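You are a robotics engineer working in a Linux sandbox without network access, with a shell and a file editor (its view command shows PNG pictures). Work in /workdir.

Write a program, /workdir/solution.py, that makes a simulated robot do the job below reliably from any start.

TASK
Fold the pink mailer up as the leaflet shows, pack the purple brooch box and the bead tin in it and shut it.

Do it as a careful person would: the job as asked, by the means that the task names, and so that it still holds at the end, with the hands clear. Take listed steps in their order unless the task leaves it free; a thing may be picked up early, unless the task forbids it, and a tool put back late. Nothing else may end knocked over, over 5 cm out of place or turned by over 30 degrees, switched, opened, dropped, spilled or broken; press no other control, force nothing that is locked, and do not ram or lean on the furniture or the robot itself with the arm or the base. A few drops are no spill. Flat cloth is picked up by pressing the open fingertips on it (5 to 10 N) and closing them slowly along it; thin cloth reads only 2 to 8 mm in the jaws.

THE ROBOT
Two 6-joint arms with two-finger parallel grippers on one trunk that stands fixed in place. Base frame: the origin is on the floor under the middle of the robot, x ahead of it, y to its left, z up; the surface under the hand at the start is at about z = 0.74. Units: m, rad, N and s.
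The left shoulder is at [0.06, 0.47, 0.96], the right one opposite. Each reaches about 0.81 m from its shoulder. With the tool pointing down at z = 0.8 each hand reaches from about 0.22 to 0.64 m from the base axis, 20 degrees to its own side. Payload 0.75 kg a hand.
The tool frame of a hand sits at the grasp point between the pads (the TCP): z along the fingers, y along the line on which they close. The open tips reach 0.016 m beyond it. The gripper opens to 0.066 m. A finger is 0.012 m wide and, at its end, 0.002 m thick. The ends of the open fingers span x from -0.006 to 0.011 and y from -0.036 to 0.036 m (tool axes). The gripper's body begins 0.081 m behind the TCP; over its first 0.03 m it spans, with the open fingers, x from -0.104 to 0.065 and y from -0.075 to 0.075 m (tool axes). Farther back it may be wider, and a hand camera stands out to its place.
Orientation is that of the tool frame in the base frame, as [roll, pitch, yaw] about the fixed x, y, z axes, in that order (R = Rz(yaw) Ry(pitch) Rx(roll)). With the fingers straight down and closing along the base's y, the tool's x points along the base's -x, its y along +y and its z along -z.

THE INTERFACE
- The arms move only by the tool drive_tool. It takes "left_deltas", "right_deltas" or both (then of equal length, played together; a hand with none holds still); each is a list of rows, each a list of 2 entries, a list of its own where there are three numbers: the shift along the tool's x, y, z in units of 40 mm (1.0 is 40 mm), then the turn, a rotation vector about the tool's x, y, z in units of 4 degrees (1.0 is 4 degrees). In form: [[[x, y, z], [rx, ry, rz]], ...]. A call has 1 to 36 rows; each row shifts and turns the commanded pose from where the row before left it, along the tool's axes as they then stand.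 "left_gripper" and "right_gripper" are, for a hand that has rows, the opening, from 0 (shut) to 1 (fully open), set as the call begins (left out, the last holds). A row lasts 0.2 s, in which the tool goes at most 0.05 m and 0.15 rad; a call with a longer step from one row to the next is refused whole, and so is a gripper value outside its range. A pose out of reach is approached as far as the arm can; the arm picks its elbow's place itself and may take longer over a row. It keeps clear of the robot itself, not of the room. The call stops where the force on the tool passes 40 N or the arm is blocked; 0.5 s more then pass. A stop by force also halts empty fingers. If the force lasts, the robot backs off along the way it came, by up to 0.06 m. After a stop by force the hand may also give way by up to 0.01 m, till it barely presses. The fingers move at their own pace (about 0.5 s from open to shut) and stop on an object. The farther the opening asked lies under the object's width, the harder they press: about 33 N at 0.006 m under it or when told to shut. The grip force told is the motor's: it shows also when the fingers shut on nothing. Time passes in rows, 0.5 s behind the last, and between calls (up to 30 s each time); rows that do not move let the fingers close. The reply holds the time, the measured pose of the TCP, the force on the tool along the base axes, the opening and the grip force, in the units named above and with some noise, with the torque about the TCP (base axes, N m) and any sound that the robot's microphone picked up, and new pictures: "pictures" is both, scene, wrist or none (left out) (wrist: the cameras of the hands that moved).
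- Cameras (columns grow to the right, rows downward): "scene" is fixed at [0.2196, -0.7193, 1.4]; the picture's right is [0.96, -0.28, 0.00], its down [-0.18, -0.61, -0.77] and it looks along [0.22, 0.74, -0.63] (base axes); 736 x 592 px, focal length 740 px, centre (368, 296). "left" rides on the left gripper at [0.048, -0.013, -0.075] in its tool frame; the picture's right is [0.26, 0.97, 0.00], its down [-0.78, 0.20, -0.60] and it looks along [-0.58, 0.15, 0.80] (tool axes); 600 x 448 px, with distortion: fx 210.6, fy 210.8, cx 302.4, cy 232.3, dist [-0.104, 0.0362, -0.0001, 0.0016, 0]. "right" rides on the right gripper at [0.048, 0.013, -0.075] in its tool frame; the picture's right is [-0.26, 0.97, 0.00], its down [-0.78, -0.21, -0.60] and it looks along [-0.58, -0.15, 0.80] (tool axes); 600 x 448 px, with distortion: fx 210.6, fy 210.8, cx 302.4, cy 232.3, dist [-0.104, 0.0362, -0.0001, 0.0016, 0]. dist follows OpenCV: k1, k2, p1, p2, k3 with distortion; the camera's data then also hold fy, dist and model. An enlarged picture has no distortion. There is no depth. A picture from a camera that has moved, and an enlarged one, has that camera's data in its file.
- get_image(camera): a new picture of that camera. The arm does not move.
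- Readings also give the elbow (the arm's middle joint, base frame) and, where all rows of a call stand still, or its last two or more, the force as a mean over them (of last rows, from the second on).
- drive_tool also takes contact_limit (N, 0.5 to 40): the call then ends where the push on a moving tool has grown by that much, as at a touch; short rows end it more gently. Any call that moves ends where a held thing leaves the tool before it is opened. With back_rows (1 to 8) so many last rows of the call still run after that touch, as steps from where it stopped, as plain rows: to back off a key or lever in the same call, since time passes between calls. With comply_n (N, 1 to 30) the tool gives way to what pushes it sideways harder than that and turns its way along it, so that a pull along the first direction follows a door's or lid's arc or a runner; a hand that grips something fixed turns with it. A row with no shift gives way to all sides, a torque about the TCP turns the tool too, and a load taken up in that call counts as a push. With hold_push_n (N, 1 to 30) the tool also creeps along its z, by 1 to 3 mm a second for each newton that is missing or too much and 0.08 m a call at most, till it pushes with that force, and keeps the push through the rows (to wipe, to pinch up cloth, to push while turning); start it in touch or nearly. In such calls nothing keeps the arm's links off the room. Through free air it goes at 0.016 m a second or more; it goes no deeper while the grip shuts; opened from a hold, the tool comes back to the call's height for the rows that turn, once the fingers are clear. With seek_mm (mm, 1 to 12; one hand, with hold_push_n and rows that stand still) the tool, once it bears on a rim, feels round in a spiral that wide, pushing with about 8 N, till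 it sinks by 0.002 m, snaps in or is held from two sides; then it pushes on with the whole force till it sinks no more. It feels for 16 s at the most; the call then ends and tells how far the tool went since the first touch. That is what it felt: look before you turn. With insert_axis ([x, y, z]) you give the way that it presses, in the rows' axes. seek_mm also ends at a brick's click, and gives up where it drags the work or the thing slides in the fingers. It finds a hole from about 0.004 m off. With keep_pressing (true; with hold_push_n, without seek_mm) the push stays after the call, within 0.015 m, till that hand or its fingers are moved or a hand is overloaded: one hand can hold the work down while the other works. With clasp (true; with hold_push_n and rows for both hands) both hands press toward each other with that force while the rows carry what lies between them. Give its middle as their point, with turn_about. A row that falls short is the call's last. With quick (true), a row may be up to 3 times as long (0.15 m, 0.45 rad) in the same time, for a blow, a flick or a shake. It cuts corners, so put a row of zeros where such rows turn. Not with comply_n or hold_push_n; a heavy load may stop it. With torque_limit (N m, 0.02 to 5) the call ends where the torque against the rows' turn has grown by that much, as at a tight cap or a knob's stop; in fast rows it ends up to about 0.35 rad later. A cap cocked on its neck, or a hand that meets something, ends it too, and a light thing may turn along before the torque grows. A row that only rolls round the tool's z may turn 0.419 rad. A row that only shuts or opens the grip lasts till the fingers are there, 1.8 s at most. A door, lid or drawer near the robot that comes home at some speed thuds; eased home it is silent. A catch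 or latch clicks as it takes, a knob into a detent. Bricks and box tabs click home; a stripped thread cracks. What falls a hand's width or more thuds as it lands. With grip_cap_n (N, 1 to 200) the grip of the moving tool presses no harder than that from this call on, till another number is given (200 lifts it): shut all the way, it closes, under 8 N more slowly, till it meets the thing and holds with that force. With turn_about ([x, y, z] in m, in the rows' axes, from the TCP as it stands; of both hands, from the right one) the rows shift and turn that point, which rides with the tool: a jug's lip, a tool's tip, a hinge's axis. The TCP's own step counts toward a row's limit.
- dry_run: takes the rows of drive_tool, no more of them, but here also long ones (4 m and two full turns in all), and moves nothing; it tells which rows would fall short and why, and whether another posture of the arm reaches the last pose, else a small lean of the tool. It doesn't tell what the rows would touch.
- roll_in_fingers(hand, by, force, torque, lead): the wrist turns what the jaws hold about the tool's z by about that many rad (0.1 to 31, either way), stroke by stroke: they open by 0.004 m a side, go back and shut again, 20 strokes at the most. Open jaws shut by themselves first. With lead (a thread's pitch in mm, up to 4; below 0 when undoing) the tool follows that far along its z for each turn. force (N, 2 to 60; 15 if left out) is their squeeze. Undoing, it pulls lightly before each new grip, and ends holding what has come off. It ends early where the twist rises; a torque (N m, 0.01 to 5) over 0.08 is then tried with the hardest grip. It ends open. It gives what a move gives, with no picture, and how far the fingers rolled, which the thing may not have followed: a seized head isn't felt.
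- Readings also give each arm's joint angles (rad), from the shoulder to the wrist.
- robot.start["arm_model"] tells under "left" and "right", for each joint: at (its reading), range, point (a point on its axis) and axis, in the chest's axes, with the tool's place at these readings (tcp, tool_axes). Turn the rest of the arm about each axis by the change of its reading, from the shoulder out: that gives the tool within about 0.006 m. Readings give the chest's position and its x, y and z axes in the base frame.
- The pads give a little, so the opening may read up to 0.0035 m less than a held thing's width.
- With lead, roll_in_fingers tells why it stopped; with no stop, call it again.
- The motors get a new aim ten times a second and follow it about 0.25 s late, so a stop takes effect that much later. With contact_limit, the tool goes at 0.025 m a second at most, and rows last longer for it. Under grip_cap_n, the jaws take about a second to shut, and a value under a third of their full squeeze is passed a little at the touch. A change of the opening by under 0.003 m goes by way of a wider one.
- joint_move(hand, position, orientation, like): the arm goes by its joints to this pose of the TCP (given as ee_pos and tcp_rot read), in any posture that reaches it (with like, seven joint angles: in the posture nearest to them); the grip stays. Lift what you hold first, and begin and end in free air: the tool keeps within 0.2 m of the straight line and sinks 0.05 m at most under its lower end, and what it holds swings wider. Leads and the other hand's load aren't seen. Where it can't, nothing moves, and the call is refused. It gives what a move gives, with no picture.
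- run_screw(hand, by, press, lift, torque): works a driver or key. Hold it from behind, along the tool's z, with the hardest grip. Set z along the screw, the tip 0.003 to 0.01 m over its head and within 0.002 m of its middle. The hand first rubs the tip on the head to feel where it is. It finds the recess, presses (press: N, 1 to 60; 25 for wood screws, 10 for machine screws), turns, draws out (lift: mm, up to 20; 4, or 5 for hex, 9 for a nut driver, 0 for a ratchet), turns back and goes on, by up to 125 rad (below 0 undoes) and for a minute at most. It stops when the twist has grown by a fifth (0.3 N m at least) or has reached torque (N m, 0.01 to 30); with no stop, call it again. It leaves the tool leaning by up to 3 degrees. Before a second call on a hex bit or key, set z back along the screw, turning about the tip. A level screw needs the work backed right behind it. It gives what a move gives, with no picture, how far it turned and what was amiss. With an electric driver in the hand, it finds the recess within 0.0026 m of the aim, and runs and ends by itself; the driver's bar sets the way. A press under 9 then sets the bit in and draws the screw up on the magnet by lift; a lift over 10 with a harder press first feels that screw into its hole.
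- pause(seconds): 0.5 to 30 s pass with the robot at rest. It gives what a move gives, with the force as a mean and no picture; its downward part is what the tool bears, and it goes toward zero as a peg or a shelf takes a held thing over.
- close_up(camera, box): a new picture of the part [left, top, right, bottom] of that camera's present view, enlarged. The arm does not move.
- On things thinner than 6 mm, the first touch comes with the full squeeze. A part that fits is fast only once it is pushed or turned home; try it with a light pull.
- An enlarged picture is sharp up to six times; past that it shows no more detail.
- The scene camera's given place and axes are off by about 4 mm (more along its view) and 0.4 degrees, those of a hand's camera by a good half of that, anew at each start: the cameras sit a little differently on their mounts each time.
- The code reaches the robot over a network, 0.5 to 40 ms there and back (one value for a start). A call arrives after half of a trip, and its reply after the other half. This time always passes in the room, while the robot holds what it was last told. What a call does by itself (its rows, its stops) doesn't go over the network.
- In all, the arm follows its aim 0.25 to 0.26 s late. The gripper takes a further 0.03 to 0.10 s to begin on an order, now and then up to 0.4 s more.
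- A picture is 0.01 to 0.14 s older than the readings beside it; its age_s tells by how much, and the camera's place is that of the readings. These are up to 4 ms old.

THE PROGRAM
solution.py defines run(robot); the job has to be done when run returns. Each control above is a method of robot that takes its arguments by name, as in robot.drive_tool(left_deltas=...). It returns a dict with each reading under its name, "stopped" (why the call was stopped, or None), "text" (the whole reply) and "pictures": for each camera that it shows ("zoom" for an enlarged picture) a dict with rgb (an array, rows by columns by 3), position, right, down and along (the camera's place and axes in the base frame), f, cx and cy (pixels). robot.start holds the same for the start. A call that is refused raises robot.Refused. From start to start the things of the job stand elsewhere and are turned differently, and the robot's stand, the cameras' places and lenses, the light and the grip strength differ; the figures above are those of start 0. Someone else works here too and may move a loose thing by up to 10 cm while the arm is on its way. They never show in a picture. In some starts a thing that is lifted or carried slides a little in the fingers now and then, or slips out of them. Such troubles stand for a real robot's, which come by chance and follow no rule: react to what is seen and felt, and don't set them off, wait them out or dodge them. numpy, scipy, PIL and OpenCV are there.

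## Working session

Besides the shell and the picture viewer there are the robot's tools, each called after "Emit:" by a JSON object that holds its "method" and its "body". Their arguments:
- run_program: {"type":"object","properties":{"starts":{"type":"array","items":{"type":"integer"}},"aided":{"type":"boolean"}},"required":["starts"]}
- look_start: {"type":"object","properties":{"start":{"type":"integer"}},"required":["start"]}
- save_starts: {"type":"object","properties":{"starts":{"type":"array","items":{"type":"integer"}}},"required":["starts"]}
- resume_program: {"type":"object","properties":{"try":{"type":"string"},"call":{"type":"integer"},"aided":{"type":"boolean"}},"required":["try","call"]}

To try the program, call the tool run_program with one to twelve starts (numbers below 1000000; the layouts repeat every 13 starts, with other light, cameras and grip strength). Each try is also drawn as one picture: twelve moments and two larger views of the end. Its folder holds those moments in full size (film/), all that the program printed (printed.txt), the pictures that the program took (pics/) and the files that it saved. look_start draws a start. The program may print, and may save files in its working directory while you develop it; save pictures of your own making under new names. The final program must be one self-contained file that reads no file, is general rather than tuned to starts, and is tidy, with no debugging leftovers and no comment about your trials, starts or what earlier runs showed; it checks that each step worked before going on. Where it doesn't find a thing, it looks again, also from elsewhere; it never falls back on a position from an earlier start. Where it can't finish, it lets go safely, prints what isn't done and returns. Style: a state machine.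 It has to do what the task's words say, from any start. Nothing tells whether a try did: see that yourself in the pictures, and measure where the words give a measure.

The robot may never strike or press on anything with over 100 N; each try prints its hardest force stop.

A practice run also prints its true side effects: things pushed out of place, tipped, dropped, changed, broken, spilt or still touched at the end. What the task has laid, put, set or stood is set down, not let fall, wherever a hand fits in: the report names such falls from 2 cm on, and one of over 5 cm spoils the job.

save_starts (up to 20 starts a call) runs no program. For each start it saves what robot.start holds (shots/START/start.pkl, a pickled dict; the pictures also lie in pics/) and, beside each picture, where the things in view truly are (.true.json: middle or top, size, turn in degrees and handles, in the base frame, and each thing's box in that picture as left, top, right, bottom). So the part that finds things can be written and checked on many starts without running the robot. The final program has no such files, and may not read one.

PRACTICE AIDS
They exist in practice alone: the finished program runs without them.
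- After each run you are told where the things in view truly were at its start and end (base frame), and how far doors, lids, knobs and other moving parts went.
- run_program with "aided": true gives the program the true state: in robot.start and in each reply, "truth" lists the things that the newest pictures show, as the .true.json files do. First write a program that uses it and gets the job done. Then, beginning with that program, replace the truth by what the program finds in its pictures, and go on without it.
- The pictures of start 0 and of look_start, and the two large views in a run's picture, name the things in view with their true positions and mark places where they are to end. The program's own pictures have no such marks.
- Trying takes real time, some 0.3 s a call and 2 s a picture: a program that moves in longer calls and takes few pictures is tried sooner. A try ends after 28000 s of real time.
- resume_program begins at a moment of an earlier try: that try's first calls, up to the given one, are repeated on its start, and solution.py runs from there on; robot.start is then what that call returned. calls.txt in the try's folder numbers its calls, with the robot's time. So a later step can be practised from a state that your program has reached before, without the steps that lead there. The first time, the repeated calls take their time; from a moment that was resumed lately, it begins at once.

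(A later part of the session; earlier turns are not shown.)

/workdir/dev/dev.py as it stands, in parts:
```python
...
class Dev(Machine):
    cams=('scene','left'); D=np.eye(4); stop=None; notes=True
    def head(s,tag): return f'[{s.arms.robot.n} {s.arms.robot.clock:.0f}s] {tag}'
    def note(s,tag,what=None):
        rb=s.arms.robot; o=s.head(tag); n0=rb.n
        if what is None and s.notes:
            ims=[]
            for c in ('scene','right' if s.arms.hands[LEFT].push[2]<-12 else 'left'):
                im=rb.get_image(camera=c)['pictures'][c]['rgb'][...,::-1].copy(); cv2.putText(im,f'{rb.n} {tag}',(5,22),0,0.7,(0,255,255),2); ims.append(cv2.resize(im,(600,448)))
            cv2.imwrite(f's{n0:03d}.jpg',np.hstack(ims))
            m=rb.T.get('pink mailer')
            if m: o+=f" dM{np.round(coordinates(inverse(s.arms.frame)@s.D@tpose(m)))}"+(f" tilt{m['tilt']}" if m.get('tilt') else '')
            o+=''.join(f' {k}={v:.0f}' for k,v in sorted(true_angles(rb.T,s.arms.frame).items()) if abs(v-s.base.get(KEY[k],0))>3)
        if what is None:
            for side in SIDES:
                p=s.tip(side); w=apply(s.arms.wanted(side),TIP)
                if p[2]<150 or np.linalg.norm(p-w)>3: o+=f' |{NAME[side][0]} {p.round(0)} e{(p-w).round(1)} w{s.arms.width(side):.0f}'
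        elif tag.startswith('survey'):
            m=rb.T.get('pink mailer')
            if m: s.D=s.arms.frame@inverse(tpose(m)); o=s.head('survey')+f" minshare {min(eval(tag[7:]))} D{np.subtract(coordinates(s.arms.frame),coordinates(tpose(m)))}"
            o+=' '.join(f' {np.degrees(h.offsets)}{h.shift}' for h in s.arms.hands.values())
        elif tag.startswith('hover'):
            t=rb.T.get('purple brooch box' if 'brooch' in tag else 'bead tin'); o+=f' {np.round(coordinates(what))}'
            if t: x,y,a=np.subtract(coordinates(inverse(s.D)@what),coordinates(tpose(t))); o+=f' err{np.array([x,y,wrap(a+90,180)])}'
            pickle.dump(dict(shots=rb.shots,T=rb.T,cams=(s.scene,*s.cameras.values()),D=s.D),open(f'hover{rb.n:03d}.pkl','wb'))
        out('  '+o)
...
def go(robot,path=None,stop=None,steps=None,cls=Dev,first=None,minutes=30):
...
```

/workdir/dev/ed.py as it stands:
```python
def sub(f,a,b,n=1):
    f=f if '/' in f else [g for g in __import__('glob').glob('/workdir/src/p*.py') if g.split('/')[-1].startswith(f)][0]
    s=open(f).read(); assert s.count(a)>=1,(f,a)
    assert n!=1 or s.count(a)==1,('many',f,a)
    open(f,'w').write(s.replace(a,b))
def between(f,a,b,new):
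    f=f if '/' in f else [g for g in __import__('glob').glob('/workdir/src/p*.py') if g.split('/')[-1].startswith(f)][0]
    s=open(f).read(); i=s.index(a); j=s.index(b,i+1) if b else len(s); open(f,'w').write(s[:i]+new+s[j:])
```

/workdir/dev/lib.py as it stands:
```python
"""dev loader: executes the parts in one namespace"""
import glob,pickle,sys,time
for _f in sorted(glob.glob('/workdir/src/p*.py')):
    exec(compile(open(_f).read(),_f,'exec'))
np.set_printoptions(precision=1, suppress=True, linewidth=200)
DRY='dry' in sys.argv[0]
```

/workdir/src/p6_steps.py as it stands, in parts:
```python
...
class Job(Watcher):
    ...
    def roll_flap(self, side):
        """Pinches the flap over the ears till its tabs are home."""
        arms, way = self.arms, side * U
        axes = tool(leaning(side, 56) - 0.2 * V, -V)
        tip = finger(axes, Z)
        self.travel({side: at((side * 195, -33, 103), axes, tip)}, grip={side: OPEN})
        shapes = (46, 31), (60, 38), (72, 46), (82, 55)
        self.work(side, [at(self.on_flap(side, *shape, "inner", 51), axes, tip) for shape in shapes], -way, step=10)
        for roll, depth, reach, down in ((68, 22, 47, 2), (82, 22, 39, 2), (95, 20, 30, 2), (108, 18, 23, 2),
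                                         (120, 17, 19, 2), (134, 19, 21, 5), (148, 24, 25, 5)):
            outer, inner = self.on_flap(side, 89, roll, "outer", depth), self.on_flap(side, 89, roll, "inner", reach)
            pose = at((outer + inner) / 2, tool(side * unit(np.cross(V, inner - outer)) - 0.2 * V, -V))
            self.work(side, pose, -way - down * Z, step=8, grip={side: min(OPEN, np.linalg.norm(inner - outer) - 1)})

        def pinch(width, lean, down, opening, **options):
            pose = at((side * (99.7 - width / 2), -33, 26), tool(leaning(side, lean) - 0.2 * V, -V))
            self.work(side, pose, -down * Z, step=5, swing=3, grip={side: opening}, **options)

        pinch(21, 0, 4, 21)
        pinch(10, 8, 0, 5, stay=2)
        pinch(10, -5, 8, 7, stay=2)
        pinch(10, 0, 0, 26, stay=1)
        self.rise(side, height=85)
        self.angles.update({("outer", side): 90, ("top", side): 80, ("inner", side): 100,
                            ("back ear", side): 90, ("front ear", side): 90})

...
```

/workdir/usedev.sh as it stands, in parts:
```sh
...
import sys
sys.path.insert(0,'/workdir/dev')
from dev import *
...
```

View /workdir/v/o.jpg

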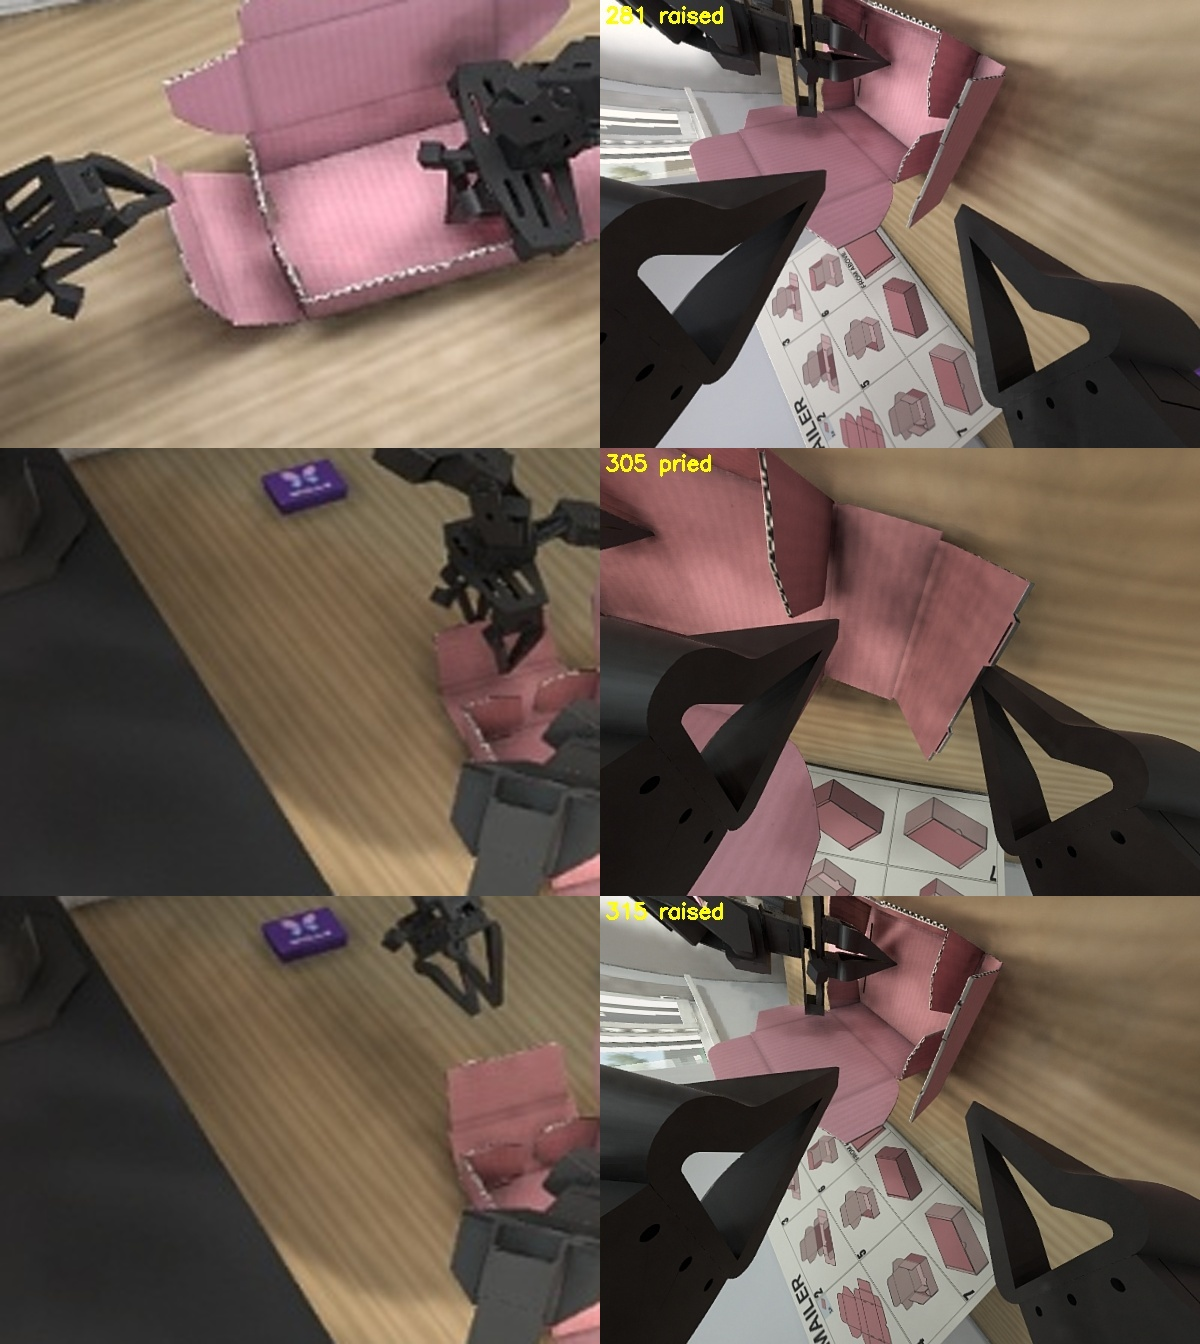

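```bash
cd /workdir; grep -l -i "click" runs/*/printed.txt runs/*/out.txt runs/*/log.txt 2>/dev/null | tr '\n' ' '; for f in $(grep -l -i "click" runs/*/printed.txt | head -4); do echo == $f; cut -c1-230 $f | head -40; done
```

```text
runs/043_start11/printed.txt runs/050_start11/printed.txt == runs/043_start11/printed.txt
65.89273152429226
[273 430s] land: M=431,12,-76 bw=84 fw=84 lbe=90 lfe=90 liw=101 llw=4 low=90 lwt=78 rbe=84 rfe=4 |l [-95.  -6.  66.] e[-1.8 -0.7  0.9] w0 |r [125. -77. 222.] e[ 0.7 -3.4  2.2] w66
   [274]>> heard: click, click
[276 431s] press 6: M=431,12,-76 bw=84 fw=84 lbe=90 lfe=90 liw=99 llw=4 low=90 lwt=80 rbe=84 rfe=4 |l [-95.  -6.  66.] e[-1.9 -0.6  0.7] w0 |r [125. -77. 222.] e[ 0.8 -3.5  2.3] w66
[-0.4, -1.7, 11.9]
[279 432s] press 10: M=431,12,-76 bw=84 fw=84 lbe=90 lfe=90 liw=99 llw=4 low=90 lwt=80 rbe=84 rfe=4 |l [-96.  -6.  66.] e[-2.5 -0.6  0.8] w0 |r [125. -77. 222.] e[ 0.8 -3.5  2.4] w66
[-1.7, 1.3, 15.5]
[282 434s] press 14: M=431,12,-76 bw=84 fw=84 lbe=90 lfe=90 liw=99 llw=4 low=90 lwt=80 rbe=84 rfe=4 |l [-96.  -5.  66.] e[-2.6 -0.4  0.7] w0 |r [125. -77. 223.] e[ 0.7 -3.6  2.5] w66
[4.0, -3.9, 21.1]
[285 435s] press 18: M=431,12,-76 tilt1 bw=84 fw=84 lbe=90 lfe=90 liw=97 llw=4 low=90 lwt=82 rbe=84 rfe=4 |l [-97.  -6.  66.] e[-3.6 -0.5  0.6] w0 |r [125. -77. 223.] e[ 0.7 -3.6  2.6] w66
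[-1.2, 0.9, 22.4]
per_force: 25.4
left_joint angles: [0.86, 0.555, 0.0, 1.627, -0.194, 0.78, 2.815]
left_elbow: [0.1953, 0.3111, 1.1853]
right_ee_pos: [0.3809, -0.1335, 0.9757]
right_tcp_rot: [-2.779, -0.381, 0.117]
right_contact_force: [3.9, 3.3, -1.2]
right_torque: [0.01, 0.09, -0.03]
right_width: 0.0661
right_gripper_force: 0.0
right_joint angles: [0.782, 0.086, 0.0, 1.841, 0.101, 0.7, -2.608]
right_elbow: [0.123, -0.4109, 1.2539]
left joints allow a turn about the tool's z of: [5.76, -0.175]
chest position: [-0.0003, -0.0, 0.9601]
chest axes: [[1.0, 0.0, 0.0003], [0.0, 1.0, 0.0001], [-0.0003, -0.0001, 1.0]]
[291 445s] look: M=429,19,-75 bw=84 fw=84 lbe=90 lfe=90 liw=97 llw=4 low=90 lwt=82 rbe=84 rfe=4
SAVED a call 291
== runs/050_start11/printed.txt
[348] STOPPED stopped in row 1 (right hand): the held thing left the tool; the commanded pose is now the
[352] STOPPED stopped in row 5 (right hand): the held thing left the tool; the commanded pose is now the
[354 574s] pinch 21 0: M=417,8,-88 bw=85 fw=85 lbe=90 lfe=90 liw=98 low=90 lwt=81 rbe=89 rfe=89 riw=75 row=89 rwt=89 |l [-28. -18.   5.] e[-3.9  0.4 -0.2] w0 |r [ 90. -34.  24.] e[ 0.8 -1.3 -2.2] w22
[356 576s] pinch 10 8: M=417,8,-88 bw=85 fw=85 lbe=90 lfe=90 liw=98 low=90 lwt=81 rbe=90 rfe=90 riw=110 row=90 rwt=70 |l [-28. -18.   5.] e[-3.8  0.3 -0.3] w0 |r [ 95. -34.  25.] e[ 0.  -1.4 -0.7] w10
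   [357]>> heard: click, click
[358 578s] pinch 10 -5: M=416,7,-89 bw=85 fw=85 lbe=90 lfe=90 liw=98 low=90 lwt=81 rbe=90 rfe=90 riw=101 row=90 rwt=80 |l [-27. -18.   5.] e[-3.  -0.5 -0.4] w0 |r [ 96. -36.  24.] e[ 1.5 -3.4 -1.6] w9
[360 579s] pinch 10 0: M=416,7,-89 bw=85 fw=85 lbe=90 lfe=90 liw=98 low=90 lwt=81 rbe=90 rfe=90 riw=100 row=90 rwt=79 |l [-27. -18.   5.] e[-3.  -0.5 -0.3] w0 |r [ 94. -31.  29.] e[-1.   1.7  3.3] w26
[367 586s] seated 66.6: M=416,7,-89 bw=85 fw=85 lbe=90 lfe=90 liw=98 low=90 lwt=81 rbe=90 rfe=90 riw=96 row=90 rwt=84 |l [-27. -19.   5.] e[-2.9 -0.6 -0.1] w0 |r [ 95. -13.  67.] e[ 3.3 -1.2  0.9] w0
[375 598s] look: M=416,7,-89 fw=85 lfe=90 liw=98 llw=4 low=90 lwt=81 rfe=90 riw=96 row=90 rwt=84
SAVED a call 375
[385 616s] look: M=383,0,-90 fw=85 lfe=90 liw=98 llw=4 low=90 lwt=81 rfe=90 riw=96 row=90 rwt=83
SAVED b call 385
[397 642s] look: M=384,3,-93 fw=85 lfe=90 liw=98 llw=49 low=90 lwt=81 rfe=90 riw=96 rlw=46 row=90 rwt=83
[408 663s] pinched: M=384,3,-93 bw=84 fw=85 l=-4 lbe=90 llw=159 lwt=81 rbe=90 rfe=90 riw=96 row=90 rwt=83 |l [-54.  71. 135.] e[ 0.3 -0.2 -1.2] w17 |r [ 25. -10.   4.] e[ 3.4  2.  -0.1] w0
[418 681s] look: M=383,2,-93 fw=85 lfe=90 liw=98 llw=91 low=90 lwt=81 rfe=90 riw=96 rlw=46 row=90 rwt=83
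[429 703s] pinched: M=383,2,-93 bw=84 fw=85 lbe=90 lfe=90 liw=98 low=90 lwt=81 rbe=90 rlw=163 rwt=83 |l [-25. -11.   4.] e[-2.7  0.8 -0.3] w0 |r [ 52.  69. 135.] e[-1.5 -2.3 -0.8] w15
[439 721s] look: M=383,3,-93 fw=85 lfe=90 liw=98 llw=91 low=90 lwt=81 rfe=90 riw=96 rlw=91 row=90 rwt=83
[457 758s] look: M=384,3,-92 fw=85 lfe=90 liw=98 llw=91 low=90 lwt=81 rfe=90 riw=96 rlw=91 row=90 rwt=83 tf=50
SAVED c call 457
purple brooch box [0.075, 0.054, 0.018] -103.0
[462 769s] picked: M=384,3,-92 bw=84 fw=85 lbe=90 lfe=90 low=90 rbe=90 rfe=90 riw=96 rlw=91 row=90 rwt=83 tf=50 |l [-333.    5.    6.] e[ 1.  -2.8  0. ] w52
[469 785s] set: M=384,2,-92 bw=84 fw=85 lbe=90 lfe=90 liw=98 llw=91 low=90 lwt=81 rfe=90 riw=96 row=90 rwt=83 |l [-32.  -9.   8.] e[-2.9  1.5 -0.1] w52 |r [127. -80. 221.] e[ 3.3 -1.6  1. ] w66
[475 790s] look: M=384,3,-93 fw=85 lfe=90 liw=98 llw=91 low=90 lwt=81 rfe=90 riw=96 rlw=91 row=90 rwt=83 tf=50
bead tin [0.062, 0.046, 0.017] 0.0
[479 796s] picked: M=384,3,-93 bw=84 fw=85 lbe=90 lfe=90 liw=98 llw=91 low=90 lwt=81 rlw=91 rwt=83 tf=50 |r [424.  28.   5.] e[-2.4 -1.4 -1.1] w44
[485 806s] set: M=384,3,-93 bw=84 fw=85 lfe=90 liw=98 low=90 lwt=81 rbe=90 rfe=90 riw=96 rlw=91 row=90 rwt=83 |r [34. -8.  9.] e[1.  2.1 0.7] w44
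[491 810s] look: M=384,3,-93 fw=85 lfe=90 liw=98 llw=91 low=90 lwt=81 rfe=90 riw=96 rlw=91 row=90 rwt=83 tf=50
SAVED d call 491
[500 833s] (np.float64(84.93923396580611), 72, 4): M=384,3,-93 bw=91 fw=85 l=10 lbe=90 lfe=90 liw=98 llw=91 low=90 lwt=81 rlw=91 rwt=83 tf=59 |l [-95. -23.  65.] e[ 0.1 -0.8 -0.3] w0
[502 834s] (np.float64(68.93923396580611), 90, 4): M=384,3,-93 bw=91 fw=85 l=14 lbe=90 lfe=90 liw=98 llw=91 low=90 lwt=81 rlw=91 rwt=83 tf=56 |l [-96. -23.  65.] e[-0.3 -0.8 -0.3] w0 |r [ 27.  48. 191.] e[ 6.6 25.7 27.3] w64
[504 836s] (52, 100, 4): M=384,3,-93 bw=91 fw=85 l=14 lbe=90 lfe=90 liw=98 llw=91 low=90 lwt=81 rlw=91 rwt=83 tf=56 |l [-96. -23.  65.] e[-0.6 -0.8 -0.6] w0 |r [ 28.  47. 191.] e[ 7.7 46.1 59.8] w64
[505] STOPPED stopped in row 2 (right hand): the force on the tool passed its limit at 40 N (the reading
Traceback (most recent call last):
  File "solution.py", line 22, in run
    j.shut_lid(); j.aside(*SIDES); j.look(); j.save('e')
    ~~~~~~~~~~^^
```

```bash
cd /workdir; for r in 039 040 041 042 044; do echo == $r; grep -v "^left\|^right\|^chest" runs/${r}_start11/printed.txt | cut -c1-200 | sed 's/M=[-0-9,]* //; s/bw=[0-9]* //; s/fw=[0-9]* //; s/r[bf]e=[-0-9]* //g; s/llw=[0-9]* //; s/|r.*//' | head -28; done; grep -n "click\|heard" runs/063_start*/out.txt runs/063_start*/printed.txt | head
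```

```text
== 039
[191 351s] touch: lbe=81 lfe=82 |l [-191.   -5.    7.] e[ 1.7 -1.2  2.6] w66 
[194 352s] pried: lbe=81 lfe=82 |l [-170.  -10.   60.] e[11.5 -6.   3.7] w66 
[198 358s] set: lbe=81 lfe=82 |l [-194.   -6.   63.] e[-0.1 -2.3  1.3] w66 
[202] STOPPED stopped in row 3 (left hand): the force on the tool passed its limit a
== 040
[191 351s] touch: lbe=81 lfe=82 |l [-197.   -6.    5.] e[-5.9 -2.4  0.4] w66 
   off [ 5.4 -1.2  3.4] [ 5.2  0.  -2.7]
   off [ 5.2 -1.   4. ] [ 4.5  0.  -4.3]
   off [ 1.6 -2.6 -2. ] [ 4.7  0.  -3.9]
   off [ 1.2 -2.9 -2.3] [ 4.9  0.  -3.5]
[198 358s] pried: lbe=81 lfe=82 liw=14 low=7 lwt=22 |l [-180.   -7.   54.] e[ 1.2 -2.9 -2.3] w66 
[201 359s] set: lbe=81 lfe=82 liw=2 lwt=8 |l [-193.   -6.   63.] e[ 1.3 -1.8  1.8] w66 
[207 364s] low: lbe=81 lfe=82 liw=2 lwt=8 |l [-208.   -6.   33.] e[ 1.8 -2.   3.8] w66 
[210 366s] under: lbe=81 lfe=82 liw=3 lwt=8 |l [-196.   -5.   28.] e[-6.  -0.7 -1.5] w66 
[213 371s] over: lbe=103 lfe=106 liw=13 low=92 lwt=26 |l [-60.  -6. 115.] e[-1.9 -2.  -0.2] w66 
[217 378s] rest: lbe=81 lfe=82 liw=4 low=50 lwt=12 |l [-180.   -6.  151.] e[ 2.6 -1.8  1.3] w66 
SAVED r call 217
[221 383s] up: lbe=100 lfe=102 liw=14 low=92 lwt=30 |l [-86. -37.  74.] e[-1.3 -3.6 -1.8] w66 
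[224 384s] roll 68: lbe=109 lfe=118 liw=15 low=93 lwt=48 |l [-80. -34.  63.] e[-3.5 -0.7 -0.5] w66 
[227 385s] roll 82: lbe=102 lfe=105 liw=16 low=92 lwt=64 |l [-82. -33.  56.] e[-3.1 -0.2 -1.4] w56 
[230 386s] roll 95: lbe=103 lfe=107 liw=17 low=92 lwt=71 |l [-83. -33.  54.] e[-1.8  0.4  1.4] w46 
[231] STOPPED stopped in row 1 (left hand): the held thing left the tool; the comman
== 041
[221 383s] up: lbe=102 lfe=105 liw=14 low=92 lwt=29 |l [-86. -37.  75.] e[-0.8 -3.7 -1.3] w66 
[224 384s] roll 68: lbe=111 lfe=120 liw=16 low=93 lwt=47 |l [-80. -34.  64.] e[-3.2 -0.7 -0. ] w66 
[227 385s] roll 82: lbe=102 lfe=106 liw=16 low=92 lwt=64 |l [-82. -33.  56.] e[-2.9 -0.2 -1.1] w56 
[230 386s] roll 95: lbe=103 lfe=106 liw=18 low=92 lwt=71 |l [-83. -32.  54.] e[-1.3  0.5  1.5] w46 
[231] STOPPED stopped in row 1 (left hand): the held thing left the tool; the commanded pose is now the 
[232] STOPPED stopped in row 1 (left hand): the held thing left the tool; the commanded pose is now the 
[235 389s] roll 108: lbe=91 lfe=89 liw=47 low=88 lwt=67 |l [-85. -33.  48.] e[-1.1 -0.1 -1.2] w39 
[238 390s] roll 120: lbe=93 lfe=91 liw=54 low=89 lwt=68 |l [-86. -34.  46.] e[-0.1 -0.7 -0.5] w38 
[239] STOPPED stopped in row 1 (left hand): the held thing left the tool; the commanded pose is now the 
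[242 392s] roll 134: lbe=89 lfe=89 liw=67 low=88 lwt=68 |l [-88. -33.  42.] e[-1.2 -0.1 -0.3] w33 
[245 393s] roll 148: lbe=90 lfe=90 liw=81 low=89 lwt=70 |l [-89. -34.  40.] e[-0.4 -0.6  1.7] w24 
[248 394s] roll 162: lbe=89 lfe=89 liw=94 low=89 lwt=68 |l [-91. -34.  33.] e[ 0.8 -0.9  0. ] w20 
[251 396s] roll 180: lbe=90 lfe=90 liw=106 low=90 lwt=70 |l [-93. -34.  31.] e[ 2.3 -0.9  2.9] w11 
[254 397s] shut: lbe=90 lfe=90 liw=110 low=90 lwt=70 |l [-94. -34.  31.] e[ 1.7 -1.   2.8] w8 
[263 410s] look: lbe=82 lfe=82 liw=59 low=52 lwt=39 rfe=4
SAVED a call 263
== 042
[221 383s] up: lbe=101 lfe=105 liw=14 low=92 lwt=29 |l [-86. -36.  75.] e[-0.9 -3.5 -1.2] w66 
[225] STOPPED stopped in row 1 (left hand): the held thing left the tool; the commanded pose is now the 
[227] STOPPED stopped in row 1 (left hand): the held thing left the tool; the commanded pose is now the 
[229] STOPPED stopped in row 1 (left hand): the held thing left the tool; the commanded pose is now the 
[231] STOPPED stopped in row 1 (left hand): the held thing left the tool; the commanded pose is now the 
[234 395s] roll 148: lfe=89 liw=89 low=89 lwt=69 |l [-92. -33.  42.] e[-1.5 -0.3 -1.8] w19 
[235] STOPPED stopped in row 1 (left hand): the held thing left the tool; the commanded pose is now the 
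[238 397s] roll 162: lfe=89 liw=96 low=89 lwt=65 |l [-93. -35.  41.] e[-0.7 -1.8 -1.4] w17 
[241 398s] roll 180: lfe=90 liw=106 low=90 lwt=70 |l [-94. -35.  41.] e[ 1.2 -1.9  0.2] w11 
SAVED p call 241
[244 399s] shut: lfe=90 liw=110 low=90 lwt=69 |l [-95. -35.  41.] e[ 1.  -2.3  0.2] w10 
[247 401s] turn 6: lfe=90 liw=108 low=90 lwt=72 |l [-95. -35.  41.] e[ 0.6 -2.4  0. ] w9 
[250 402s] turn 12: lfe=90 liw=108 low=90 lwt=73 |l [-95. -36.  40.] e[ 0.5 -2.5  0.1] w8 
[253 403s] turn 18: lfe=90 liw=105 low=90 lwt=75 |l [-96. -35.  40.] e[ 0.  -2.5  0.4] w10 
[256 405s] turn 24: lfe=90 liw=104 low=90 lwt=77 |l [-96. -35.  39.] e[-0.4 -2.3  0.2] w12 
[259 406s] open: lfe=90 liw=104 low=90 lwt=76 |l [-96. -34.  44.] e[-0.9 -0.9  3.3] w26 
[267 419s] look: lbe=90 lfe=90 liw=104 low=90 lwt=76 rfe=4
SAVED a call 267
== 044
[301 464s] look: lbe=90 lfe=90 liw=98 low=90 lwt=82 rfe=4
[310 487s] behind: lbe=90 lfe=90 liw=98 low=90 lwt=81 |l [-23. -20.   5.] e[-3.2  0.  -0.2] w0 
[312 492s] top: lbe=90 lfe=90 liw=98 low=90 lwt=81 |l [-23. -20.   5.] e[-3.2 -0.1 -0.2] w0 
[321 510s] look: lbe=90 lfe=90 liw=98 low=90 lwt=81 rfe=81
SAVED a call 321
[331 532s] touch: lbe=90 lfe=90 liw=98 low=90 lwt=81 |l [-27. -18.   5.] e[-2.6 -0.  -0.4] w0 
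   off [-5.1  2.   4.4] [-5.1  0.  -2.9]
   off [-15.5  -5.7   5.7] [-3.7  0.  -6.1]
   off [-8.9 -5.7 -3.2] [-3.6  0.  -6.3]
   off [-7.6 -7.5 -4.7] [-3.8  0.  -5.9]
[337 538s] pried: lbe=90 lfe=90 liw=98 low=90 lwt=81 rwt=2 |l [-27. -18.   5.] e[-2.8  0.4  0. ] w0 
[339 539s] set: lbe=90 lfe=90 liw=98 low=90 lwt=81 rwt=2 |l [-27. -18.   5.] e[-2.9  0.4  0.2] w0 
[344 545s] low: lbe=90 lfe=90 liw=98 low=90 lwt=81 rwt=2 |l [-27. -18.   5.] e[-3.   0.4  0.1] w0 
[346 546s] under: lbe=90 lfe=90 liw=98 low=90 lwt=81 |l [-27. -18.   5.] e[-3.   0.3  0.1] w0 
[348 551s] over: lbe=90 lfe=90 liw=98 low=90 lwt=81 |l [-27. -18.   5.] e[-3.   0.2  0.1] w0 
[351 558s] rest: lbe=90 lfe=90 liw=98 low=90 lwt=81 |l [-27. -18.   5.] e[-3.   0.3  0.1] w0 
[354 563s] up: lbe=90 lfe=90 liw=98 low=90 lwt=81 |l [-27. -18.   5.] e[-3.   0.2  0.1] w0 
[362 569s] roll 148: lbe=90 lfe=90 liw=98 low=90 lwt=81 |l [-27. -18.   5.] e[-2.9  0.2  0.1] w0 
[364 570s] roll 162: lbe=90 lfe=90 liw=98 low=90 lwt=81 |l [-27. -18.   5.] e[-2.9  0.2  0.1] w0 
[366 571s] roll 180: lbe=90 lfe=90 liw=98 low=90 lwt=81 |l [-27. -18.   5.] e[-2.9  0.2  0.1] w0 
[369 575s] turned: lbe=90 lfe=90 liw=98 low=90 lwt=81 |l [-27. -18.   5.] e[-3.   0.2  0.1] w0 
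[377 583s] seated 61.8: lbe=90 lfe=90 liw=98 low=90 lwt=81 |l [-27. -18.   5.] e[-3.1  0.1  0.1] w0 
[385 595s] look: lbe=90 lfe=90 liw=98 low=90 lwt=81 rfe=65
[395 614s] look: lbe=90 lfe=90 liw=98 low=90 lwt=81 rfe=79
SAVED b call 395
[399 621s] forked: lbe=90 lfe=90 liw=98 low=90 lwt=81 |l [-123.   73.  138.] e[-2.5 -0.8 -1.6] w2 
[401 626s] turned: lbe=90 lfe=90 liw=98 low=90 lwt=81 rlw=81 |l [-92.  42. 141.] e[-2.4  0.5 -1.2] w2 
[406 635s] bent: lbe=90 lfe=90 liw=98 low=90 lwt=81 rlw=45 
```

```bash
cd /workdir; cp -r src src_0535; python - <<'E'
import sys; sys.path.insert(0,'/workdir/dev')
from ed import *
sub('p6',"""grip={side: min(OPEN, np.linalg.norm(inner - outer) - 1)})
""","""grip={side: min(OPEN, np.linalg.norm(inner - outer) - 1)})
            self.note(f'roll {roll}')
""")
sub('p6',"""grip={side: opening}, **options)

        pinch(21""","""grip={side: opening}, **options)
            self.note(f'pinch {width} {lean}')

        pinch(21""")
E
cat > dev/e1.py <<'E'
from dev import *
E
sed -i "s/for c in ('scene','right' if s.arms.hands\[LEFT\].push\[2\]<-12 else 'left'):/for c in s.notecams or ('scene','right' if s.arms.hands[LEFT].push[2]<-12 else 'left'):/; s/cams=('scene','left'); D=/notecams=None; D=/" dev/dev.py
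cat >> dev/e1.py <<'E'
class E1(Dev):
    notecams=('scene','left','right')
E
cat > solution.py <<'E'
import sys
sys.path.insert(0,'/workdir/dev')
from e1 import *
def run(robot):
    go(robot,path=['063_start1:260','063_start8:294'],steps=1,cls=E1)
E
```

```text
(no output)
```

Emit:
{"method": "resume_program", "body": {"try": "063_start1", "call": 260, "aided": true}}

```text
start 1: the program ran to its end; ended at 515 s after 92 calls; force stops 0; side effects: none; picture: runs/064_start1/film.png
truly, at the start (base frame, m): pink mailer middle [0.315, 0.084, 0.741], turned -72.0 degrees; purple brooch box middle [0.475, 0.369, 0.749], turned -166.0 degrees; pink mailer inside top [0.319, 0.085, 0.743], turned -72.0 degrees; bead tin middle [0.326, -0.308, 0.748], turned -28.0 degrees; pink mailer left back ear middle [0.365, 0.228, 0.741], turned to 0.0 degrees (shut 90.0, open 0.0); pink mailer left outer wall middle [0.276, 0.207, 0.741], turned to 0.0 degrees (shut 90.0, open 0.0); pink mailer left wall top middle [0.266, 0.239, 0.741], turned to 0.0 degrees (shut 90.0, open 0.0); pink mailer left lid wing middle [0.457, 0.243, 0.741], turned to 0.0 degrees (shut 90.0, open 0.0); pink mailer back wall middle [0.403, 0.111, 0.741], turned to -0.0 degrees (shut 90.0, open 0.0); pink mailer left inner wall middle [0.256, 0.271, 0.741], turned to 0.0 degrees (shut 90.0, open 0.0); pink mailer right wall top middle [0.364, -0.072, 0.741], turned to 0.0 degrees (shut 90.0, open 0.0); pink mailer right inner wall middle [0.374, -0.103, 0.741], turned to 0.0 degrees (shut 90.0, open 0.0); pink mailer lid middle [0.489, 0.139, 0.741], turned to -0.0 degrees (shut 90.0, open 0.0); pink mailer right outer wall middle [0.354, -0.039, 0.741], turned to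 0.0 degrees (shut 90.0, open 0.0); pink mailer right front ear middle [0.266, -0.06, 0.741], turned to -0.0 degrees (shut 90.0, open 0.0); pink mailer left front ear middle [0.192, 0.173, 0.741], turned to -0.0 degrees (shut 90.0, open 0.0)
truly, at the end (base frame, m): pink mailer middle [0.434, -0.008, 0.741], turned -95.0 degrees; purple brooch box middle [0.475, 0.369, 0.749], turned -166.0 degrees; pink mailer inside top [0.438, -0.009, 0.743], turned -95.0 degrees; bead tin middle [0.402, -0.395, 0.748], turned 0.0 degrees; pink mailer left inner wall middle [0.445, 0.107, 0.806], turned to 74.7 degrees (shut 90.0, open 0.0); pink mailer left wall top middle [0.447, 0.133, 0.788], turned to 31.1 degrees (shut 90.0, open 0.0); pink mailer right front ear middle [0.387, -0.104, 0.773], turned to 80.8 degrees (shut 90.0, open 0.0); pink mailer left front ear middle [0.406, 0.093, 0.773], turned to 83.6 degrees (shut 90.0, open 0.0); pink mailer left lid wing middle [0.518, 0.094, 0.863], turned to -0.8 degrees (shut 90.0, open 0.0); pink mailer right lid wing middle [0.497, -0.124, 0.863], turned to -0.9 degrees (shut 90.0, open 0.0); pink mailer left outer wall middle [0.445, 0.111, 0.763], turned to 45.5 degrees (shut 90.0, open 0.0); pink mailer front wall middle [0.369, -0.002, 0.772], turned to 84.0 degrees (shut 90.0, open 0.0); pink mailer tuck flap middle [0.516, -0.016, 0.948], turned to 0.2 degrees (shut 90.0, open 0.0); pink mailer right back ear middle [0.462, -0.11, 0.773], turned to 82.2 degrees (shut 90.0, open 0.0); pink mailer left back ear middle [0.481, 0.087, 0.773], turned to 80.7 degrees (shut 90.0, open 0.0); pink mailer right outer wall middle [0.421, -0.137, 0.742], turned to 0.1 degrees (shut 90.0, open 0.0)
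truly, parts that move: pink mailer left back ear turns from 90 (shut) to 0 (open) degrees: 0 at the start, -38.8 to 144.8 on the way, 80.7 at the end; pink mailer left outer wall turns from 90 (shut) to 0 (open) degrees: 0 at the start, 0 to 91.1 on the way, 45.5 at the end; pink mailer left wall top turns from 90 (shut) to 0 (open) degrees: 0 at the start, -0.2 to 60.3 on the way, 31.1 at the end; pink mailer left lid wing turns from 90 (shut) to 0 (open) degrees: 0 at the start, -11.5 to 35.8 on the way, -0.8 at the end; pink mailer back wall turns from 90 (shut) to 0 (open) degrees: -0 at the start, -0.1 to 151 on the way, 84 at the end; pink mailer left inner wall turns from 90 (shut) to 0 (open) degrees: 0 at the start, -0.1 to 131.9 on the way, 74.7 at the end; pink mailer right wall top turns from 90 (shut) to 0 (open) degrees: 0 at the start, -0.1 to 0 on the way, -0.1 at the end; pink mailer right inner wall turns from 90 (shut) to 0 (open) degrees: 0 at the start, 0 to 0.1 on the way, 0.1 at the end
```

Emit:
{"method": "resume_program", "body": {"try": "063_start8", "call": 294, "aided": true}}

```text
start 8: the program ran to its end; ended at 571 s after 92 calls; force stops 0; side effects: none; picture: runs/065_start8/film.png
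truly, at the start (base frame, m): pink mailer middle [0.348, 0.129, 0.741], turned -94.0 degrees; purple brooch box middle [0.313, 0.414, 0.749], turned -3.0 degrees; pink mailer inside top [0.352, 0.128, 0.743], turned -94.0 degrees; bead tin middle [0.401, -0.297, 0.748], turned 77.0 degrees; pink mailer right wall top middle [0.337, -0.034, 0.741], turned to 0.0 degrees (shut 90.0, open 0.0); pink mailer right outer wall middle [0.339, 0.0, 0.741], turned to 0.0 degrees (shut 90.0, open 0.0); pink mailer right inner wall middle [0.335, -0.067, 0.741], turned to 0.0 degrees (shut 90.0, open 0.0); pink mailer left back ear middle [0.446, 0.245, 0.741], turned to 0.0 degrees (shut 90.0, open 0.0); pink mailer right back ear middle [0.43, 0.001, 0.741], turned to 0.0 degrees (shut 90.0, open 0.0); pink mailer left inner wall middle [0.36, 0.324, 0.741], turned to 0.0 degrees (shut 90.0, open 0.0); pink mailer left wall top middle [0.358, 0.291, 0.741], turned to 0.0 degrees (shut 90.0, open 0.0); pink mailer right front ear middle [0.249, 0.012, 0.741], turned to -0.0 degrees (shut 90.0, open 0.0); pink mailer left lid wing middle [0.538, 0.226, 0.741], turned to 0.0 degrees (shut 90.0, open 0.0); pink mailer left outer wall middle [0.356, 0.257, 0.741], turned to 0.0 degrees (shut 90.0, open 0.0); pink mailer back wall middle [0.44, 0.123, 0.741], turned to -0.0 degrees (shut 90.0, open 0.0); pink mailer right lid wing middle [0.524, 0.007, 0.741], turned to 0.0 degrees (shut 90.0, open 0.0)
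truly, at the end (base frame, m): pink mailer middle [0.442, -0.027, 0.741], turned -94.0 degrees; purple brooch box middle [0.409, 0.485, 0.749], turned -1.0 degrees; pink mailer inside top [0.446, -0.027, 0.743], turned -94.0 degrees; bead tin middle [0.402, -0.4, 0.748], turned 180.0 degrees; pink mailer left inner wall middle [0.45, 0.087, 0.808], turned to 68.2 degrees (shut 90.0, open 0.0); pink mailer right front ear middle [0.397, -0.122, 0.774], turned to 82.7 degrees (shut 90.0, open 0.0); pink mailer left wall top middle [0.452, 0.112, 0.79], turned to 34.7 degrees (shut 90.0, open 0.0); pink mailer left front ear middle [0.411, 0.071, 0.774], turned to 88.3 degrees (shut 90.0, open 0.0); pink mailer right lid wing middle [0.509, -0.142, 0.863], turned to 0.0 degrees (shut 90.0, open 0.0); pink mailer left lid wing middle [0.524, 0.077, 0.863], turned to 3.2 degrees (shut 90.0, open 0.0); pink mailer left outer wall middle [0.451, 0.092, 0.764], turned to 47.9 degrees (shut 90.0, open 0.0); pink mailer front wall middle [0.377, -0.022, 0.771], turned to 82.2 degrees (shut 90.0, open 0.0); pink mailer tuck flap middle [0.526, -0.033, 0.948], turned to 0.2 degrees (shut 90.0, open 0.0); pink mailer right back ear middle [0.473, -0.129, 0.774], turned to 81.0 degrees (shut 90.0, open 0.0); pink mailer right outer wall middle [0.433, -0.156, 0.742], turned to 0.3 degrees (shut 90.0, open 0.0); pink mailer right wall top middle [0.43, -0.189, 0.742], turned to 0.0 degrees (shut 90.0, open 0.0)
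truly, parts that move: pink mailer right wall top turns from 90 (shut) to 0 (open) degrees: 0 at the start, 0 to 0.1 on the way, 0 at the end; pink mailer right outer wall turns from 90 (shut) to 0 (open) degrees: 0 at the start, 0 to 0.3 on the way, 0.3 at the end; pink mailer right inner wall turns from 90 (shut) to 0 (open) degrees: 0 at the start, 0 to 0 on the way, 0 at the end; pink mailer left back ear turns from 90 (shut) to 0 (open) degrees: 0 at the start, -18.3 to 141.1 on the way, 81.3 at the end; pink mailer right back ear turns from 90 (shut) to 0 (open) degrees: 0 at the start, -18.3 to 141 on the way, 81 at the end; pink mailer left inner wall turns from 90 (shut) to 0 (open) degrees: 0 at the start, -0.3 to 119.6 on the way, 68.2 at the end; pink mailer left wall top turns from 90 (shut) to 0 (open) degrees: 0 at the start, -0.2 to 66.6 on the way, 34.7 at the end; pink mailer right front ear turns from 90 (shut) to 0 (open) degrees: -0 at the start, -33.2 to 143.4 on the way, 82.7 at the end
```

```bash
cd /workdir; ls runs | tail -3
```

```text
063_start8
064_start1
065_start8
```

```bash
cd /workdir; for r in 064_start1 065_start8; do echo == $r; grep -v "STOPPED.*left the tool" runs/$r/out.txt | sed 's/|r \[2[0-9] .*//; s/r[a-z][a-z]=[-0-9]* //g' | cut -c1-200; done
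```

```text
== 064_start1
[260 429s] SIDE_WALL -1 @41:43
 [269 444s] pried dM[1 -0 -1] liw=51 low=7 lwt=14 |l [-152 -10 52] e[14.8 -5.7 -2.7] w66 
 [280 465s] raised dM[1 -0 -1] liw=33 lwt=3 |l [-181 -5 149] e[2 -0.8 -1.2] w66 
 [286 471s] roll 68 dM[2 -0 -1] lbe=91 lfe=92 liw=60 low=90 lwt=14 |l [-77 -33 61] e[-1.5 -0.1 -2 ] w66 
 [290 472s] roll 82 dM[2 -0 -1] lbe=94 lfe=96 liw=71 low=91 lwt=15 |l [-79 -31 57] e[-0.9 1.8 0 ] w55 
 [294 474s] roll 95 dM[2 -0 -1] lbe=95 lfe=97 liw=84 low=91 lwt=15 |l [-82 -30 55] e[-0.3 2.8 1.2] w42 
 [298 475s] roll 108 dM[2 -0 -1] lbe=90 lfe=90 liw=95 low=90 lwt=12 |l [-86 -29 54] e[-0.3 3.7 2 ] w32 
 [303 478s] roll 120 dM[3 1 -1] lbe=89 lfe=89 liw=123 low=88 lwt=10 |l [-90 -32 49] e[-1.9 1 -2.1] w27 
 [307 479s] roll 134 dM[3 1 -1] lbe=90 lfe=90 liw=131 low=90 lwt=11 |l [-89 -35 43] e[-0.6 -2 -4.2] w24 
 [311 481s] roll 148 dM[2 1 -1] lbe=90 lfe=90 liw=132 low=90 lwt=18 |l [-89 -36 37] e[-0.1 -3.3 -3.8] w22 
 [316 485s] pinch 21 0 dM[2 1 -1] lbe=90 lfe=90 liw=124 low=90 lwt=33 |l [-91 -38 22] e[-1.5 -4.9 -4.4] w22 
 [320 487s] pinch 10 8 dM[2 1 -1] lbe=90 lfe=90 liw=122 low=90 lwt=58 |l [-94 -38 22] e[0.3 -4.7 -3.7] w10 
 [324 490s] pinch 10 -5 dM[1 -0 -0] lbe=90 lfe=90 liw=119 low=90 lwt=60 |l [-96 -40 22] e[-1.3 -7.2 -3.9] w9 
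 [328 491s] pinch 10 0 dM[1 -0 -0] lbe=90 lfe=90 liw=116 low=90 lwt=46 |l [-93 -36 27] e[1.8 -3.1 1.1] w26 
 [337 499s] seated 67.1 dM[1 -0 -0] lbe=81 liw=86 low=46 lwt=33 |l [-97 -12 67] e[-5.4 0 0.5] w0 
 [352 514s] look [431 -8 -95] q94 err[1.2 -0.3 0 ] lfe=89(84!) low=45 lwt=42(31!) liw=61(75!)
[352 514s] SIDE_WALL -1 @44:53
halted
== 065_start8
[294 485s] SIDE_WALL -1 @55:13
 [303 500s] pried dM[0 1 0] liw=28 low=10 lwt=27 |l [-157 -8 52] e[9.6 -4.2 -0.7] w66 
 [314 521s] raised dM[0 1 0] liw=13 lwt=13 
 [320 527s] roll 68 dM[0 1 0] lbe=98 lfe=105 liw=28 low=92 lwt=35 |l [-77 -34 66] e[-1.6 -0.7 2.4] w66 
 [324 529s] roll 82 dM[1 1 0] lbe=96 lfe=101 liw=29 low=92 lwt=46 |l [-79 -32 61] e[-1.1 1 3.9] w55 
 [328 530s] roll 95 dM[1 1 0] lbe=97 lfe=99 liw=28 low=91 lwt=56 |l [-83 -31 58] e[-0.9 1.6 4.7] w43 
 [332 532s] roll 108 dM[1 1 0] lbe=98 lfe=97 liw=29 low=91 lwt=64 |l [-86 -31 57] e[-0 1.6 4.8] w32 
 [336 534s] roll 120 dM[1 1 0] lbe=99 lfe=99 liw=34 low=91 lwt=67 |l [-87 -31 56] e[1.1 1.7 4.6] w28 
 [342 537s] roll 134 dM[2 3 -1] lbe=89 liw=87 low=88 lwt=59 |l [-90 -36 42] e[-1.5 -2.7 -5.3] w24 
 [346 539s] roll 148 dM[2 3 -1] lbe=89 liw=99 low=89 lwt=58 |l [-90 -38 34] e[-1.1 -4.9 -7.1] w21 
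 [350 541s] pinch 21 0 dM[3 3 -1] lbe=89 liw=107 low=89 lwt=57 |l [-90 -36 21] e[-0.6 -3.1 -4.8] w21 
 [354 543s] pinch 10 8 dM[3 3 -1] lbe=90 liw=120 low=90 lwt=59 |l [-94 -36 20] e[0.7 -3 -5.6] w10 
 [358 546s] pinch 10 -5 dM[2 2 0] lbe=90 liw=119 low=90 lwt=61 |l [-95 -39 19] e[-0.1 -5.6 -6.7] w9 
 [362 547s] pinch 10 0 dM[2 2 0] lbe=90 liw=110 low=89 lwt=54 |l [-92 -36 23] e[2.2 -3.2 -2.7] w26 
 [371 555s] seated 65.3 dM[2 1 0] bw=84 liw=80 low=49 lwt=38 |l [-94 -11 64] e[-1.8 0.7 0 ] w0 
 [386 570s] look [439 -23 -94] q96 err[0.3 -0.2 0.6] low=47 lwt=44(35!) liw=56(68!) rfe=80
[386 570s] SIDE_WALL -1 @57:57
halted
```

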